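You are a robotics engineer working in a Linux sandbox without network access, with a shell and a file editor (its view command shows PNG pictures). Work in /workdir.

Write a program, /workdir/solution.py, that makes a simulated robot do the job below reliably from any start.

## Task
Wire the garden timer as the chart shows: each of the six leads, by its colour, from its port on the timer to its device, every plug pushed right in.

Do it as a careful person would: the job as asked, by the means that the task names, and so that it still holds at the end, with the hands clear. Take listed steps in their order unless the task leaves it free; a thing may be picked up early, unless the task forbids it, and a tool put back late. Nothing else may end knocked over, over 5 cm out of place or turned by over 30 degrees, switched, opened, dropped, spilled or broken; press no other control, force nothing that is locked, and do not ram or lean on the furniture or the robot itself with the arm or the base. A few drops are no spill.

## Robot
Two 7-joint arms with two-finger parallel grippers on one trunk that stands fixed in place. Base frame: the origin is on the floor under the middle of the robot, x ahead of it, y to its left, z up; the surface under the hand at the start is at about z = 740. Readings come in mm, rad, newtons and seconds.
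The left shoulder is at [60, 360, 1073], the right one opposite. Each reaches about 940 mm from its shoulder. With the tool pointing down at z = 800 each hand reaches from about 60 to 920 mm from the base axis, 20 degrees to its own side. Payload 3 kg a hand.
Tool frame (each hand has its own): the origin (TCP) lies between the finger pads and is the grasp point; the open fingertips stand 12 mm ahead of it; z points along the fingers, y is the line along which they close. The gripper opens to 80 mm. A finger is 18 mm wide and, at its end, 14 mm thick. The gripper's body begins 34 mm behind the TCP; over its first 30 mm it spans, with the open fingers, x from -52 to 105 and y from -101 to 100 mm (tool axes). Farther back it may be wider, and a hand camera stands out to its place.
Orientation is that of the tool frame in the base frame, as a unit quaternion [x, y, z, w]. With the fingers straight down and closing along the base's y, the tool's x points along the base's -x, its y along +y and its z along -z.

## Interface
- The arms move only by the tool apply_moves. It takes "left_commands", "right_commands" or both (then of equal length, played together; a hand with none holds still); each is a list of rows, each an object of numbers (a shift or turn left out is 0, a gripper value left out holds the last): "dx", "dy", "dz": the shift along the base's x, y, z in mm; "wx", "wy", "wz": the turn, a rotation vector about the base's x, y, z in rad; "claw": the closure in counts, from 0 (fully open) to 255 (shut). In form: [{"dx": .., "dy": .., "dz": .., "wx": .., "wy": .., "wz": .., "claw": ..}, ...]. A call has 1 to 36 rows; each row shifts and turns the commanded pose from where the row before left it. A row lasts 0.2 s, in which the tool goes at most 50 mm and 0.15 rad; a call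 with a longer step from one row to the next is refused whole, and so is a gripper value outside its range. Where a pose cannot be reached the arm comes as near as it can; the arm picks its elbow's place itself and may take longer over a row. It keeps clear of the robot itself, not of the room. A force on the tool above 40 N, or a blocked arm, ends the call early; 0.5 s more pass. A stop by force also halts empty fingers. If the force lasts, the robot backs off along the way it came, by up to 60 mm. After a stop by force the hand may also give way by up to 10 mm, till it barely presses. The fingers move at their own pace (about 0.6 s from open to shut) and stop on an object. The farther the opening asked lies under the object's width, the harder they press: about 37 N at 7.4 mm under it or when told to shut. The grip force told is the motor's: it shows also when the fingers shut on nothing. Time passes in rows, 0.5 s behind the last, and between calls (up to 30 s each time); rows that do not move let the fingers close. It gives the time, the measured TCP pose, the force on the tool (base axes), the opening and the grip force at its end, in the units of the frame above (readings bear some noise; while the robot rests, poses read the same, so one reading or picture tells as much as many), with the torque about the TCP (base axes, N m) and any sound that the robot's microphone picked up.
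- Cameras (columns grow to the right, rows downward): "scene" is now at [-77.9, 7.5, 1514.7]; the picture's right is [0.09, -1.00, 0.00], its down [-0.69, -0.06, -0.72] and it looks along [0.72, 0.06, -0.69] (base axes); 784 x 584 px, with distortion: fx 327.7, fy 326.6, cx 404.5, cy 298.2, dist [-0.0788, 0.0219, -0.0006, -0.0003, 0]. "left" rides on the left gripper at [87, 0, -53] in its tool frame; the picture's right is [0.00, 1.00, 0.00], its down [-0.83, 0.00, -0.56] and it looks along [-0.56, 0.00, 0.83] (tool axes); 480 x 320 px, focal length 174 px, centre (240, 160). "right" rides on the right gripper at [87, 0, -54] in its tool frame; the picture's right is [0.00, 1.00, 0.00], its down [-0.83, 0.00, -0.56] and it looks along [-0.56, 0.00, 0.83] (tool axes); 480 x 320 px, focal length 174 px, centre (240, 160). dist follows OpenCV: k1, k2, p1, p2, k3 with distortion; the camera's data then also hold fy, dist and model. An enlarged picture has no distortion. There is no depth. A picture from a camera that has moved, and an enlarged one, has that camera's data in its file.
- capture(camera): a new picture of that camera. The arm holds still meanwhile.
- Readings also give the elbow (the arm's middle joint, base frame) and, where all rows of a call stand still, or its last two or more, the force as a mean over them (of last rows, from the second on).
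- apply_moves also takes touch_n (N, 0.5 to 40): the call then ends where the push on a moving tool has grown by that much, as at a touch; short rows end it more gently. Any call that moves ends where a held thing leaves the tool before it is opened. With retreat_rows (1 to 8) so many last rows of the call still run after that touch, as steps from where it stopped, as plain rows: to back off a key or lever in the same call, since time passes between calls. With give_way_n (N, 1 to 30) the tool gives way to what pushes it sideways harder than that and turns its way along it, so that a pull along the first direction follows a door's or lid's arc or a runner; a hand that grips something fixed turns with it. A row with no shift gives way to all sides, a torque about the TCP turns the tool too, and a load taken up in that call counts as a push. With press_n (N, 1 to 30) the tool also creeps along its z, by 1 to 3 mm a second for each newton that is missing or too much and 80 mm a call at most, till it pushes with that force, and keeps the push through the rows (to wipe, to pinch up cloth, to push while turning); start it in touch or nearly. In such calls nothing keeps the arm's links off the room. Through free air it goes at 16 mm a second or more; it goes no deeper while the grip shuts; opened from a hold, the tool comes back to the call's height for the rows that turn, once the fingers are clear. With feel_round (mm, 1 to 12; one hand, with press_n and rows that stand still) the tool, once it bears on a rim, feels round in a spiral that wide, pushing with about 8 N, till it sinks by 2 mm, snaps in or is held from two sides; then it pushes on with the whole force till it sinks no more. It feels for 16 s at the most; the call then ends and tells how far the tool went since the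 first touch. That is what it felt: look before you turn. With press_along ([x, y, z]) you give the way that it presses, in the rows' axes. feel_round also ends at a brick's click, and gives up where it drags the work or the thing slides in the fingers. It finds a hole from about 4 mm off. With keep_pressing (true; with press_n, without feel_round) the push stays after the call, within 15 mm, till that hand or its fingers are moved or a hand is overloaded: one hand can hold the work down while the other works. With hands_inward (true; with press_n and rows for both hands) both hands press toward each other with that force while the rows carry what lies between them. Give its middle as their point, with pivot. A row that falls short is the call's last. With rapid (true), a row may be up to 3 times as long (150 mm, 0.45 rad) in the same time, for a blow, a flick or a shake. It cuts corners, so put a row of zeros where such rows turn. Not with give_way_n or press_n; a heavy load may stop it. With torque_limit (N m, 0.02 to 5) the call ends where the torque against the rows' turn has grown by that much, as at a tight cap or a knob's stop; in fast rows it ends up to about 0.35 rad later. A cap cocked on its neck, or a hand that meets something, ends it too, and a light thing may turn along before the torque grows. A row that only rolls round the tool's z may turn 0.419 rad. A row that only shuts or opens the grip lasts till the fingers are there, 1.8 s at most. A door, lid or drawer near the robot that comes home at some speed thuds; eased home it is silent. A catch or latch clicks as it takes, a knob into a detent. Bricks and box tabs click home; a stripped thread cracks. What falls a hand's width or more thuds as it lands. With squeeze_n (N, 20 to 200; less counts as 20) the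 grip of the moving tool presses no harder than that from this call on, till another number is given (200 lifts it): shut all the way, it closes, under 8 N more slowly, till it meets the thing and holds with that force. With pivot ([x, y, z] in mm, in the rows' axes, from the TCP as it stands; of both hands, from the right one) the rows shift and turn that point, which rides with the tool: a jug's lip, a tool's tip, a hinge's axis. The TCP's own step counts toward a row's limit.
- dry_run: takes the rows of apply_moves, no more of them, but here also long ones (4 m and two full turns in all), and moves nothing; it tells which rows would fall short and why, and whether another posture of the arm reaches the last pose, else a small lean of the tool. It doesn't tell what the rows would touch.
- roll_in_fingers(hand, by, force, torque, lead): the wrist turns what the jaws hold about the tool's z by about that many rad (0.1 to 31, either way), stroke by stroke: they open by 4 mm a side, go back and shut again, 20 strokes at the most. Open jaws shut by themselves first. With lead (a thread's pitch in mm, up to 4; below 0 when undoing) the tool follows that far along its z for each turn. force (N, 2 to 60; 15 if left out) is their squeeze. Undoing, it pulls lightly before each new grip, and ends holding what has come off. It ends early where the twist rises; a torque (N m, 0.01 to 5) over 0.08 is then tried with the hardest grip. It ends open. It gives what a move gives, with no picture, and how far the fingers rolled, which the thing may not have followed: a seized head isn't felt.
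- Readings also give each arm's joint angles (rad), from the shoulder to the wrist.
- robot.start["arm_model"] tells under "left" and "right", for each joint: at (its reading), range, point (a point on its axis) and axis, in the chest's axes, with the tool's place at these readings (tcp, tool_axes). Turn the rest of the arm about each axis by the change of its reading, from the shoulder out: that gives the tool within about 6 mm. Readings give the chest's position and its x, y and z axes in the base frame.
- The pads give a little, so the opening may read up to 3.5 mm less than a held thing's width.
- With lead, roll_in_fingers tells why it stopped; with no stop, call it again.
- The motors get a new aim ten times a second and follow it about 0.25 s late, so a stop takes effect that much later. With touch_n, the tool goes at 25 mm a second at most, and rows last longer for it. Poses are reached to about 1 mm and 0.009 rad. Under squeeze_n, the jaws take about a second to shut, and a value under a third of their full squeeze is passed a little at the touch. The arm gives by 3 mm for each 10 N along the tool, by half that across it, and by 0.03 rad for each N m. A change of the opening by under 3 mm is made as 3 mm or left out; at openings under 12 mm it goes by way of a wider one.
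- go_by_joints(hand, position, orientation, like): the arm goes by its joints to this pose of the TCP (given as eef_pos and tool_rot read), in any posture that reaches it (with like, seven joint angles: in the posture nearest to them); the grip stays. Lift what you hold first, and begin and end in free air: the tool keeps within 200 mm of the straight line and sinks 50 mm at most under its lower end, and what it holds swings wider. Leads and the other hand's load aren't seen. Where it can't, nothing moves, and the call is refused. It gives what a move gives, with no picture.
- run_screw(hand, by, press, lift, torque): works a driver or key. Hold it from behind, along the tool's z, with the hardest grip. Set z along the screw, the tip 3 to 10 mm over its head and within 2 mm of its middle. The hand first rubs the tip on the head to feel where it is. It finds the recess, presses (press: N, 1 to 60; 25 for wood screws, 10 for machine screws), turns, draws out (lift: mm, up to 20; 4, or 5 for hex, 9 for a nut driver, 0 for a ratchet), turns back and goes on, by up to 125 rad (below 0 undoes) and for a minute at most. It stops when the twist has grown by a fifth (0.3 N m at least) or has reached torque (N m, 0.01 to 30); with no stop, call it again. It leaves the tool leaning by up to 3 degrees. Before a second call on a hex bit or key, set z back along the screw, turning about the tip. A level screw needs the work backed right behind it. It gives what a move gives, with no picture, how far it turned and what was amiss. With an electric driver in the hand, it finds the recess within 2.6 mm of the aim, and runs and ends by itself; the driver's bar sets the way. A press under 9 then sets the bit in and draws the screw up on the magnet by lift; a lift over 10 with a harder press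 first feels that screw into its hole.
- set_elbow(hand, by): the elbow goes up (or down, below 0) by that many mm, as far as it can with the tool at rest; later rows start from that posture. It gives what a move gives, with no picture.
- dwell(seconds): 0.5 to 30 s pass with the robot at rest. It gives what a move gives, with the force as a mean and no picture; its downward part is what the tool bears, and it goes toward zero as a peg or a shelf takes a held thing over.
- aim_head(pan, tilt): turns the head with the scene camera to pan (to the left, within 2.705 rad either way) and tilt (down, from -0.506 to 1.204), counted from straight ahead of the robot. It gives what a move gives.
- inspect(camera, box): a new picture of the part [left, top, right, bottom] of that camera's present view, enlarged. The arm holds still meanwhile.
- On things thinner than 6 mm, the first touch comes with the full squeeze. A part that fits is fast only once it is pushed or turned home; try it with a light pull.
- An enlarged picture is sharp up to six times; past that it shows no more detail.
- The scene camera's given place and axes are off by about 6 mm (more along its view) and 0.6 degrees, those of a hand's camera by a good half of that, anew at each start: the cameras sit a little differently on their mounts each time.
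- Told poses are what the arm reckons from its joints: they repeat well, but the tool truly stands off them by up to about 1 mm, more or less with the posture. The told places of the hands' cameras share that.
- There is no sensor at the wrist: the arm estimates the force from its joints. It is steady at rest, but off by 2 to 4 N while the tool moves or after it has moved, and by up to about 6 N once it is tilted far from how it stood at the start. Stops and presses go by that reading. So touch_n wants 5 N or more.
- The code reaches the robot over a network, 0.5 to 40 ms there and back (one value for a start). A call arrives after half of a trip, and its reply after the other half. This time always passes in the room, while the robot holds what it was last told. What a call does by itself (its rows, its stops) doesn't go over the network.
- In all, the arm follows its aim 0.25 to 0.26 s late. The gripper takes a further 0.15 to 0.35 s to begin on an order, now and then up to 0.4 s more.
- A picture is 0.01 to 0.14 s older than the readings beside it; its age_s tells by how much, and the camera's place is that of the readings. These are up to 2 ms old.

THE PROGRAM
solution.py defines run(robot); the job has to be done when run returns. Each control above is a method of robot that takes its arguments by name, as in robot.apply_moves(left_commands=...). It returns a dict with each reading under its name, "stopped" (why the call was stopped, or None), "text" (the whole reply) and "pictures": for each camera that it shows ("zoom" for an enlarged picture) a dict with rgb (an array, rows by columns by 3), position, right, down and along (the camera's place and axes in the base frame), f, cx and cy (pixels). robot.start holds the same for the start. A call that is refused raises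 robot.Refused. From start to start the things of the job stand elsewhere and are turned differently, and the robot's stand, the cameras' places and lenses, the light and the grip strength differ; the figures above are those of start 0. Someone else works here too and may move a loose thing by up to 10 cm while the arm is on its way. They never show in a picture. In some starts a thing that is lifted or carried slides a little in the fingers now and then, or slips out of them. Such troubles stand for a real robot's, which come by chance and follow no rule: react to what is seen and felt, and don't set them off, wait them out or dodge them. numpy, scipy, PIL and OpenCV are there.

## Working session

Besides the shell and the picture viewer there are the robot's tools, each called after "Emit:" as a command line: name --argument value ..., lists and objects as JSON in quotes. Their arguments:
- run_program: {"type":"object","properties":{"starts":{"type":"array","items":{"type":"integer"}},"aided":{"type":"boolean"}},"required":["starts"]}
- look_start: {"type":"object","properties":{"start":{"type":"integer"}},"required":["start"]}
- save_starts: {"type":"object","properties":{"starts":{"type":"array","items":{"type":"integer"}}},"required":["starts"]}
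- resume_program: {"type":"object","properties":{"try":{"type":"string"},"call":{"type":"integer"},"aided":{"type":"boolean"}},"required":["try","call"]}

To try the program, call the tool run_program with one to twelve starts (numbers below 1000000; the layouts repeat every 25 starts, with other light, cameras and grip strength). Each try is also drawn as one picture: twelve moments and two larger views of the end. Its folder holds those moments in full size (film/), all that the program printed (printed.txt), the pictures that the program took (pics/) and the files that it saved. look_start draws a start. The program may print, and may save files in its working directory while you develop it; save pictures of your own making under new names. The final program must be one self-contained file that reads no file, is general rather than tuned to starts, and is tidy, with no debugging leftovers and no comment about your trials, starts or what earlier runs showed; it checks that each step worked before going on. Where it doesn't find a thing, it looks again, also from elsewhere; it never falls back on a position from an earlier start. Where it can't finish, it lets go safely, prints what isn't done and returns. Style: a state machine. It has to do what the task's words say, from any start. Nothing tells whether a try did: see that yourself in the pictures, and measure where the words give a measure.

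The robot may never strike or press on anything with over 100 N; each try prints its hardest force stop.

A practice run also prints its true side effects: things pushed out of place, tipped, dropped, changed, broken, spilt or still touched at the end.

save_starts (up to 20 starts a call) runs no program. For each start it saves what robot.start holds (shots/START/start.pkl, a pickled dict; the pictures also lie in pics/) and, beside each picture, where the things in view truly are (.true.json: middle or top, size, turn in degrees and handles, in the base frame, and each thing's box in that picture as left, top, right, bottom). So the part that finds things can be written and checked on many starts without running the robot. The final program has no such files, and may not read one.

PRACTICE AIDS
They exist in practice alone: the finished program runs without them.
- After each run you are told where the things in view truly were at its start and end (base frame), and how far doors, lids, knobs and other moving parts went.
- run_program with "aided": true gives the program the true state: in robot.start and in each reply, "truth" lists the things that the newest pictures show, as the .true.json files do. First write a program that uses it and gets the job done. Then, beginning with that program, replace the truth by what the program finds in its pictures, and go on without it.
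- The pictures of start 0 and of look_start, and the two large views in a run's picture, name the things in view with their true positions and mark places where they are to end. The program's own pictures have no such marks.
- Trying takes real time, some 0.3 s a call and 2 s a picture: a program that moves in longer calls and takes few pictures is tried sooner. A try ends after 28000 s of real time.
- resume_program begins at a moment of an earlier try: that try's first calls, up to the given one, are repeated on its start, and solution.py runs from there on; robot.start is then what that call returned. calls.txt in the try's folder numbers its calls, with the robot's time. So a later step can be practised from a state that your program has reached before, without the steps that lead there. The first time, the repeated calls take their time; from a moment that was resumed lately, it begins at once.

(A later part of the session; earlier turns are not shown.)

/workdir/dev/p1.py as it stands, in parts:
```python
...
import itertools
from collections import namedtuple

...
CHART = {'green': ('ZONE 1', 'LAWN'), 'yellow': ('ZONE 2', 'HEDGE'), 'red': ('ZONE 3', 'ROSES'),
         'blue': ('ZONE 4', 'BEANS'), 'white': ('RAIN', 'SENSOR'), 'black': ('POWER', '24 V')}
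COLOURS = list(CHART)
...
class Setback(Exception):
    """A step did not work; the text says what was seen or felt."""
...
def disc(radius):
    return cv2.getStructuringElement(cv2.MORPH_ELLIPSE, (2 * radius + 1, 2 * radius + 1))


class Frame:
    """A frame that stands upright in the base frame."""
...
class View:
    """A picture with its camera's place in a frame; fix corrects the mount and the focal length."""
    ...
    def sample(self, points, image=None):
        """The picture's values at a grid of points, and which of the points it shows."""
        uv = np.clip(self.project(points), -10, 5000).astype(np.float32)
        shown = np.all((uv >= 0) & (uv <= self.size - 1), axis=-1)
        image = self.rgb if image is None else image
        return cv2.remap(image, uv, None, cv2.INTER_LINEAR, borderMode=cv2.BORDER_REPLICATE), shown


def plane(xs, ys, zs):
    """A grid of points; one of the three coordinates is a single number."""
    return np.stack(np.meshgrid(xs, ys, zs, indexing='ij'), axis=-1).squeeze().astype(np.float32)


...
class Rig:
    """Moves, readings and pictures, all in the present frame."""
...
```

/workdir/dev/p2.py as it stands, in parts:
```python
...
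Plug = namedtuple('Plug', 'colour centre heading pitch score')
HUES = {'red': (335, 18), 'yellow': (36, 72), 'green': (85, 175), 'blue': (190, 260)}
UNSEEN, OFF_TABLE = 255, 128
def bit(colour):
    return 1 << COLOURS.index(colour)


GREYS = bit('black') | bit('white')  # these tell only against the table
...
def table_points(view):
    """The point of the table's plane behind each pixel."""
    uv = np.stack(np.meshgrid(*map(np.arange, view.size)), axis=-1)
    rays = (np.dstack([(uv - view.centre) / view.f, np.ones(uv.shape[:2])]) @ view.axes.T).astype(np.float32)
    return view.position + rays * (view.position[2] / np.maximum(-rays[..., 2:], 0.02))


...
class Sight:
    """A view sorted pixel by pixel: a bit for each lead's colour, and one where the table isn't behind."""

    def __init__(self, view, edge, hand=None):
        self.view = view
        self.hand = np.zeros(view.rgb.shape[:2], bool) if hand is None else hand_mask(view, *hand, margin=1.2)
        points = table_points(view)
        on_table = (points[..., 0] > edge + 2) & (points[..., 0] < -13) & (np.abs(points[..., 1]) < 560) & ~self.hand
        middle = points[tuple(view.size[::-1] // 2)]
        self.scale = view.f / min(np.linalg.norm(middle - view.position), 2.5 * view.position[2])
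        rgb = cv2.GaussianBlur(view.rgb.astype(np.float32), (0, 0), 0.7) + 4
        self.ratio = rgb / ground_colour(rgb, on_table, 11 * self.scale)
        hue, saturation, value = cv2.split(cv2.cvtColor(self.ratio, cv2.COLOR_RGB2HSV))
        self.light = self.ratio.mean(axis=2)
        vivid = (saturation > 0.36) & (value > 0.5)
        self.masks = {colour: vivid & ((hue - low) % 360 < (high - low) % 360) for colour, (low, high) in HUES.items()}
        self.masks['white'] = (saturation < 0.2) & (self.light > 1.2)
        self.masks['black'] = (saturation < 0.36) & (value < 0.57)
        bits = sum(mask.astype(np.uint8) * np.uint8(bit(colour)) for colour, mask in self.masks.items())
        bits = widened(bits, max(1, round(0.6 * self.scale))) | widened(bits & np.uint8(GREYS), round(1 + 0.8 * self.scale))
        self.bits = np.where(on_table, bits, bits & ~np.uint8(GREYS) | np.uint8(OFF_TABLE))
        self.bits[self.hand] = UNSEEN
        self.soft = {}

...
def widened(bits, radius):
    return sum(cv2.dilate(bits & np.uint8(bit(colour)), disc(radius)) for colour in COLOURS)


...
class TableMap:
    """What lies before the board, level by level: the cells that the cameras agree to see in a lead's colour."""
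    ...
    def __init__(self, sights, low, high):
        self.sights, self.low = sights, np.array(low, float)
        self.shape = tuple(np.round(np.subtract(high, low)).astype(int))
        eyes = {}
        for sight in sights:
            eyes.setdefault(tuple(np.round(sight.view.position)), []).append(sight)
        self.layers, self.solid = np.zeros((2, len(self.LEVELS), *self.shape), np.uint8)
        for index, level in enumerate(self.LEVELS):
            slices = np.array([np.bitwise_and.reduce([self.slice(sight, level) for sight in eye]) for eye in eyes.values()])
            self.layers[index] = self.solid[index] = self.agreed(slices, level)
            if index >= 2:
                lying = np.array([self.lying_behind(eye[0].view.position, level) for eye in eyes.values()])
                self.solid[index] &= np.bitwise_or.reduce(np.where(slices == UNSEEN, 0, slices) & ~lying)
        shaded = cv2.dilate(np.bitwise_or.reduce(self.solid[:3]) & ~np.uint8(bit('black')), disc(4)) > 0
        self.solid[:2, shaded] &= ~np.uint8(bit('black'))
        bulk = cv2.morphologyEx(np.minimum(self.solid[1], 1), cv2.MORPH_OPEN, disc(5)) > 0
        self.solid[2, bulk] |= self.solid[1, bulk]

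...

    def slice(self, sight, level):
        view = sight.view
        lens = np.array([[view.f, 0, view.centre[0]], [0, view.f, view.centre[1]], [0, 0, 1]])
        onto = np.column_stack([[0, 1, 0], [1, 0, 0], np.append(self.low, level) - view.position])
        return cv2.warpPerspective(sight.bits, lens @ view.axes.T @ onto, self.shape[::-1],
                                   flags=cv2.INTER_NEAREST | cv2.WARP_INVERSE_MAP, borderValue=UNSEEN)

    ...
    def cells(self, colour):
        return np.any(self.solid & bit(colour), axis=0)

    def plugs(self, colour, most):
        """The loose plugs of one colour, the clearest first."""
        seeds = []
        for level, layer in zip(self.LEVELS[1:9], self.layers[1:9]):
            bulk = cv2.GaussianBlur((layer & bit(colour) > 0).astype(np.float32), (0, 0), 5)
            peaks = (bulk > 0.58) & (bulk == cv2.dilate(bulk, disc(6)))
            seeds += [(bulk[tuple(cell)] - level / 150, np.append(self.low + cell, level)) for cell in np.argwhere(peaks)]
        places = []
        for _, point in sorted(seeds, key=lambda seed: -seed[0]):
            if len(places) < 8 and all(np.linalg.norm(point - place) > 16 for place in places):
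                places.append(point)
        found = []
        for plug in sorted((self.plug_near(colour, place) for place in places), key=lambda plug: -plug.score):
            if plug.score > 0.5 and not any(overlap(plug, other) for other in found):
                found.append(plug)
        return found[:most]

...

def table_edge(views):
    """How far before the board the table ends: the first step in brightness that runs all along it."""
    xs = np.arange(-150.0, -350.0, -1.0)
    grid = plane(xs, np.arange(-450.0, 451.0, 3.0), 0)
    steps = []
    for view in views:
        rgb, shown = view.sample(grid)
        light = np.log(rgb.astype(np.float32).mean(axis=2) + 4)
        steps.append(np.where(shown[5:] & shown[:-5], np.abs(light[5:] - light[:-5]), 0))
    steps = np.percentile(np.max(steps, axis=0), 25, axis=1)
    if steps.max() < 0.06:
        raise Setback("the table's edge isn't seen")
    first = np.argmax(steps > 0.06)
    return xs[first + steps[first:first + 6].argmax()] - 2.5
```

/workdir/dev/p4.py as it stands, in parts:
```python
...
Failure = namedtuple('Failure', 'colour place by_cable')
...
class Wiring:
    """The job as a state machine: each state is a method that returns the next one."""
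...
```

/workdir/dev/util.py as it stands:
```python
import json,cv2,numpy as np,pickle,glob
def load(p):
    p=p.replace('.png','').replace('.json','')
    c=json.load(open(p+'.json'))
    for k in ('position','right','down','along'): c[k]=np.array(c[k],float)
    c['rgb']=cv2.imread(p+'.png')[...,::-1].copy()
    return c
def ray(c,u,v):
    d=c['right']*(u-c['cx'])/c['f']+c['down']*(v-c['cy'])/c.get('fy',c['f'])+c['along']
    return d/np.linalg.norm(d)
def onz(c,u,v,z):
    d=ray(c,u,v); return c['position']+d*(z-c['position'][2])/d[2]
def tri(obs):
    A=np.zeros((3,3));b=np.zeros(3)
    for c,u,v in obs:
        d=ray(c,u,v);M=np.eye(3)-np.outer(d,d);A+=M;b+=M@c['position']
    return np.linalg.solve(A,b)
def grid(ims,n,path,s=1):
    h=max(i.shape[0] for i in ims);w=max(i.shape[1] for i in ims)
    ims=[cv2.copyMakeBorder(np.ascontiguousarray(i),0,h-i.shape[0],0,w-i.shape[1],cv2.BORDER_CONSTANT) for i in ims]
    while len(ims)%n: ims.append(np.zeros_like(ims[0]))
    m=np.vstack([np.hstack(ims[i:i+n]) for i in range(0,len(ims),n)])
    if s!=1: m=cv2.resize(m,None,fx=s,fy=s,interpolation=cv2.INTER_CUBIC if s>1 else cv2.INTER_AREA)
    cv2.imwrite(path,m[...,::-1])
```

View /workdir/dev/v/b.png

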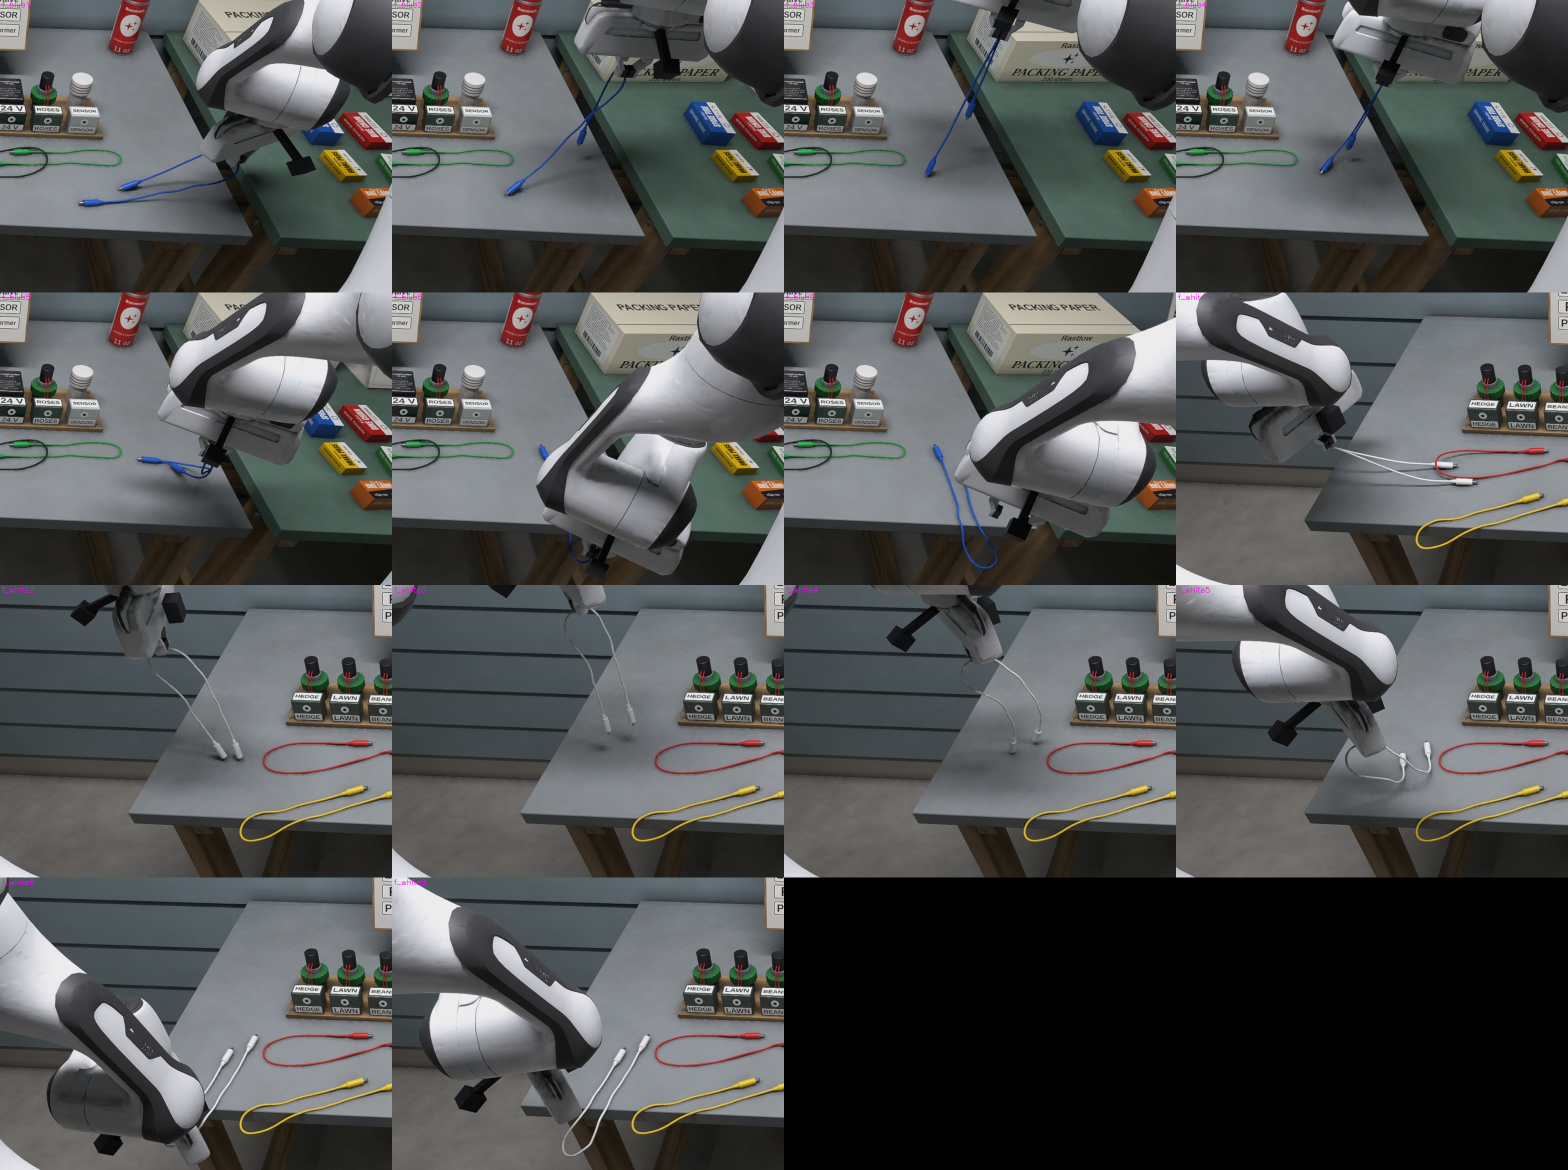

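View /workdir/dev/v/a.png

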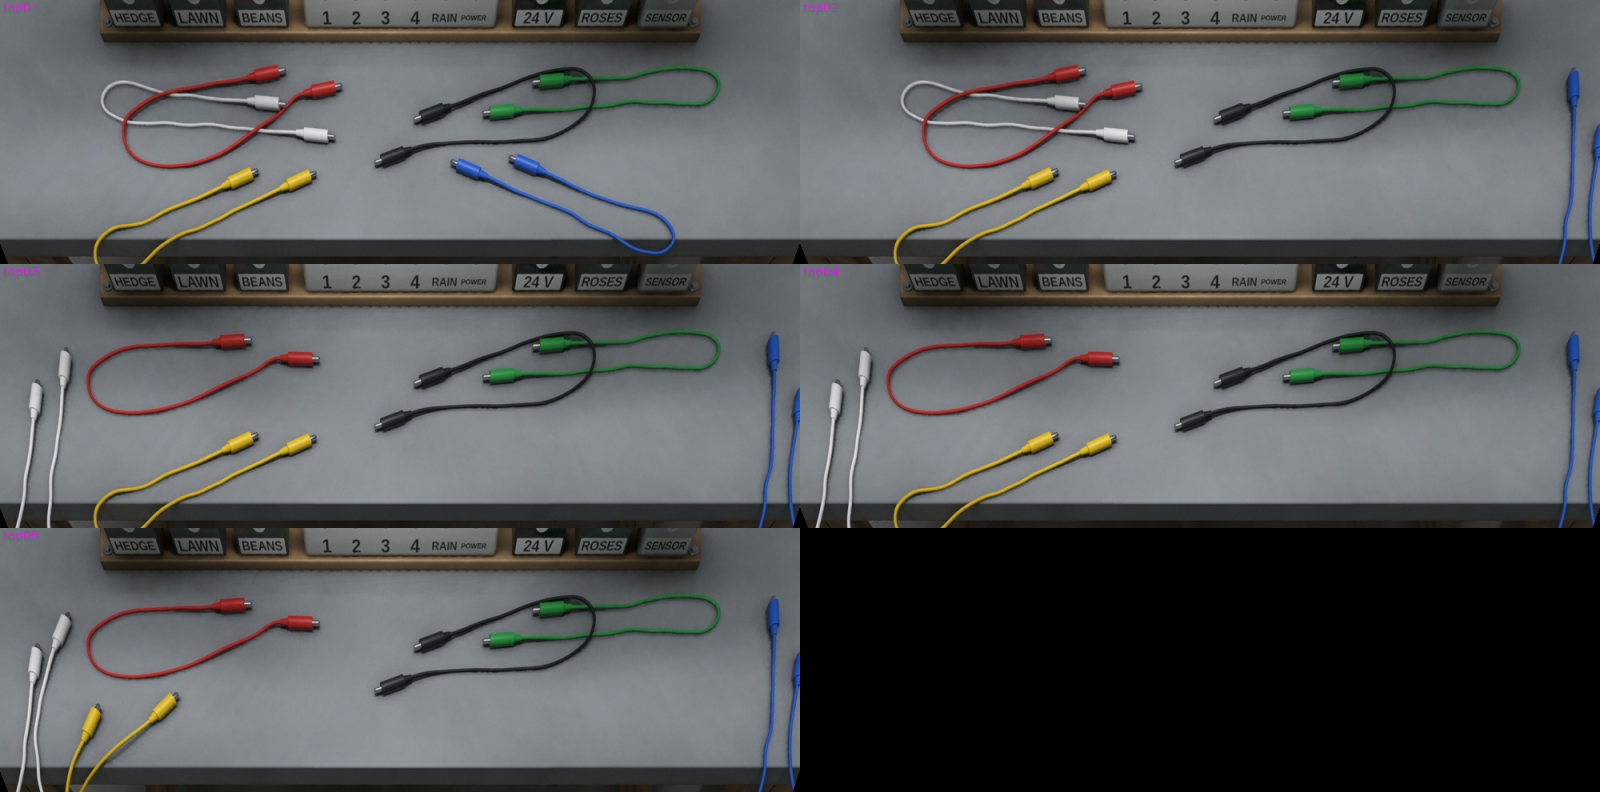

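```bash
cd /workdir/dev && mkdir -p old1 && cp p?.py hook.py old1/ && python - <<'E'
s=open('p2.py').read()
s=s.replace('''    def __init__(self, view, edge, hand=None):
        self.view = view
''','''    def __init__(self, view, top, hand=None):
        self.view = view
''')
s=s.replace('''        points = table_points(view)
        on_table = (points[..., 0] > edge + 2) & (points[..., 0] < -13) & (np.abs(points[..., 1]) < 560) & ~self.hand
''','''        points = table_points(view)
        x, y = points[..., 0], points[..., 1]
        on_table = (x > top.front + 2) & ((x < -13) | (np.abs(y) > 385) & (x < 40)) & (y > top.right + 4) & (y < top.left - 4)
        on_table &= ~self.hand
''')
s=s.replace('''        bits = widened(bits, max(1, round(0.6 * self.scale))) | widened(bits & np.uint8(GREYS), round(1 + 0.8 * self.scale))
        self.bits = np.where(on_table, bits, bits & ~np.uint8(GREYS) | np.uint8(OFF_TABLE))
        self.bits[self.hand] = UNSEEN
''','''        wide = widened(bits, max(1, round(0.6 * self.scale))) | widened(bits & np.uint8(GREYS), round(1 + 0.8 * self.scale))
        both = np.array([bits, wide], np.uint8)
        both = np.where(on_table, both, both & ~np.uint8(GREYS) | np.uint8(OFF_TABLE))
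        self.exact, self.bits = np.where(self.hand, np.uint8(UNSEEN), both)
''')
s=s.replace('''        eyes = {}
        for sight in sights:
            eyes.setdefault(tuple(np.round(sight.view.position)), []).append(sight)
''','''        eyes = {}
        for sight in sights:
            eyes.setdefault(tuple(np.round(sight.view.position)), []).append(sight)
        self.pictures = [np.bitwise_and.reduce([self.slice(sight.view, sight.exact, 4.0) for sight in eye])
                         for eye in eyes.values()]
''')
s=s.replace('''            slices = np.array([np.bitwise_and.reduce([self.slice(sight, level) for sight in eye]) for eye in eyes.values()])
''','''            slices = np.array([np.bitwise_and.reduce([self.slice(sight.view, sight.bits, level) for sight in eye])
                               for eye in eyes.values()])
''')
s=s.replace('''    def slice(self, sight, level):
        view = sight.view
''','''    def slice(self, view, bits, level):
''').replace("cv2.warpPerspective(sight.bits,","cv2.warpPerspective(bits,")
s=s.replace('''    def plugs(self, colour, most):''','''    def lying_on(self, colour):
        """The leads that lie across this one: they cut its picture into pieces."""
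        around = cv2.dilate(self.cells(colour).astype(np.uint8), disc(4)) > 0
        votes = Counter()
        for bits in self.pictures:
            own = cv2.morphologyEx(np.uint8(around & (bits & bit(colour) > 0)), cv2.MORPH_OPEN, np.ones((2, 2)))
            _, pieces, stats, _ = cv2.connectedComponentsWithStats(own)
            pieces = np.where(stats[pieces, cv2.CC_STAT_AREA] > 40, pieces, 0).astype(np.uint16)
            first, last = cv2.erode(pieces - 1, disc(7)) + 1, cv2.dilate(pieces, disc(7))
            count, gaps = cv2.connectedComponents(np.uint8(first != last))
            across = set()
            for gap in range(1, count):
                filling = bits[(gaps == gap) & (pieces == 0) & (bits != UNSEEN)]
                area, other = max((np.count_nonzero(filling & bit(other)), other) for other in COLOURS if other != colour)
                if area > 0.25 * len(filling):
                    across.add(other)
            votes.update(across)
        return votes

    def plugs(self, colour, most):''')
a=s.index('def table_edge(views):')
s=s[:a]+'''def first_edge(views, grid):
    """The first row of a grid on the table at which the colour steps all along the row; None if there is none."""
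    steps = []
    for view in views:
        rgb, shown = view.sample(grid)
        light = np.log(rgb.astype(np.float32) + 4)
        steps.append(np.where(shown[5:] & shown[:-5], np.abs(light[5:] - light[:-5]).mean(axis=2), 0))
    steps = np.percentile(np.max(steps, axis=0), 25, axis=1)
    if steps.max() < 0.07:
        return None
    first = np.argmax(steps > 0.07)
    return grid[first + steps[first:first + 6].argmax() + 2, 0]


def table_top(views):
    """Where the table ends before the board and on both sides of it."""
    front = first_edge(views, plane(np.arange(-150, -350, -1), np.arange(-450, 451, 3), 0))
    if front is None:
        raise Setback("the table's front edge isn't seen")
    left, right = (first_edge(views, plane(np.arange(front[0] + 10, -20, 2), side * np.arange(440, 760), 0).swapaxes(0, 1))
                   for side in (1, -1))
    if left is None or right is None:
        raise Setback("the table's ends aren't seen")
    return TableTop(float(front[0]), float(left[1]), float(right[1]))
'''
s=s.replace("HUES = {","TableTop = namedtuple('TableTop', 'front left right')\nHUES = {")
open('p2.py','w').write(s)
s=open('p1.py').read().replace('from collections import namedtuple','from collections import Counter, namedtuple'); open('p1.py','w').write(s)
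E
cat > off.py <<'E'
from util import *
import os,time,sys
exec(''.join(open(f'/workdir/dev/p{i}.py').read() for i in (1,2,3,4)))
PAL=np.array([[0,200,0],[255,230,0],[255,0,0],[0,80,255],[255,255,255],[0,0,0]])
def paint(T):
    im=np.full(T.shape+(3,),120,np.uint8)
    for lv,layer in zip(T.LEVELS,T.solid):
        for i in range(6): im[(layer>>i)&1>0]=PAL[i] if lv<8 else (PAL[i]*0.55+np.array([110,50,110])).astype(np.uint8)
    return im
class FakeRig:
    def __init__(s,fr): s.frame=fr
    shoulder=Rig.shoulder
def world(run,n):
    s=pickle.load(open(f'/workdir/runs/{run}/state{n:02d}.pkl','rb')); fr=Frame(*s['frame'])
    top=TableTop(*s['top']) if 'top' in s else TableTop(s['edge'],595-fr.origin[1],-595-fr.origin[1])
    S=[Sight(View(p,fr,s['fix'][c]),top,h) for p,c,h in pickle.load(open(f'/workdir/runs/{run}/survey{n:02d}.pkl','rb'))]
    w=Wiring.__new__(Wiring); w.rig=FakeRig(fr); w.top=top; w.plugged=s['plugged']; w.failures=[Failure(*x) for x in s['failures']] if 'top' in s else []
    for k,v in s.get('more',dict(colour=None,fetched=Counter(),rounds=n,misses=Counter())).items(): setattr(w,k,v)
    w.table=TableMap(S,(top.front,max(top.right,-580)),(30,min(top.left,580)))
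    w.loose={c:w.table.plugs(c,sum(k not in w.plugged for k in pair)) for c,pair in CHART.items() if not set(pair)<=set(w.plugged)}
    return w
def F(x): return np.round(np.array(x,float),1).tolist()
def show(st): print(f'  {st.colour}->{st.socket} {st.grip.hand} {st.cost:.1f}/{st.grip.cost:.1f} {"CABLE" if st.spots else "direct" if st.grip.direct else "RELAY"} {F(st.grip.pose)}')
E
cat > t8.py <<'E'
from off import *
for run,n in (('012_start0',1),('012_start0',7),('012_start0',14),('012_start1',1),('012_start1',5),('012_start3',1),('012_start3',4),('012_start3',11),('013_start3',3)):
    w=world(run,n); t=time.time()
    print(run,n,{c[:3]:dict(w.table.lying_on(c)) for c in w.loose},round(time.time()-t,2))
E
python t8.py
```

```text
012_start0 1 {'gre': {'black': 2}, 'yel': {}, 'red': {}, 'blu': {}, 'whi': {}, 'bla': {'green': 2}} 0.13
012_start0 7 {'gre': {'black': 2, 'red': 2}, 'yel': {}, 'blu': {}, 'whi': {}, 'bla': {'green': 2, 'red': 2}} 0.1
012_start0 14 {'gre': {'black': 2, 'red': 2, 'white': 3}, 'blu': {}, 'bla': {'red': 2, 'white': 2, 'green': 1}} 0.06
012_start1 1 {'gre': {}, 'yel': {'red': 2, 'white': 3}, 'red': {'yellow': 3, 'white': 2}, 'blu': {'green': 2}, 'whi': {'yellow': 2, 'red': 3}, 'bla': {'green': 1, 'blue': 2}} 0.13
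012_start1 5 {'gre': {}, 'yel': {'white': 2}, 'blu': {'green': 2}, 'whi': {'yellow': 3}, 'bla': {'green': 2, 'red': 2}} 0.12
012_start3 1 {'gre': {'black': 2}, 'yel': {}, 'red': {}, 'blu': {}, 'whi': {'red': 2}, 'bla': {'green': 1}} 0.14
012_start3 4 {'gre': {'black': 1, 'red': 2}, 'yel': {}, 'blu': {'red': 1}, 'whi': {}, 'bla': {'green': 1, 'red': 2}} 0.09
012_start3 11 {'gre': {'black': 4, 'red': 3, 'white': 2}, 'blu': {'red': 2, 'white': 4}} 0.06
013_start3 3 {'gre': {'black': 2}, 'yel': {}, 'red': {}, 'blu': {}, 'whi': {}, 'bla': {}} 0.12
```

```bash
cd /workdir/dev && cat > t9.py <<'E'
from off import *
ims=[]
for run,n,xs,ys in (('012_start1',1,(-50,-200),(370,90)),('012_start1',1,(-70,-220),(-100,-380)),('012_start0',1,(-20,-170),(-100,-380)),('012_start3',1,(-20,-170),(-100,-380))):
    w=world(run,n)
    g=plane(np.arange(xs[0],xs[1],-1/2.8),np.arange(ys[0],ys[1],-1/2.8),4)
    row=[]
    for S in (w.table.sights[:3],w.table.sights[3:6] if ys[0]>0 else w.table.sights[6:]):
        out=np.zeros(g.shape,np.uint8)
        for s in S:
            im,sh=s.view.sample(g); out[sh]=im[sh]
        ims.append(out)
grid(ims,2,'v/a.png',1)
E
python t9.py
```

```text
(no output)
```

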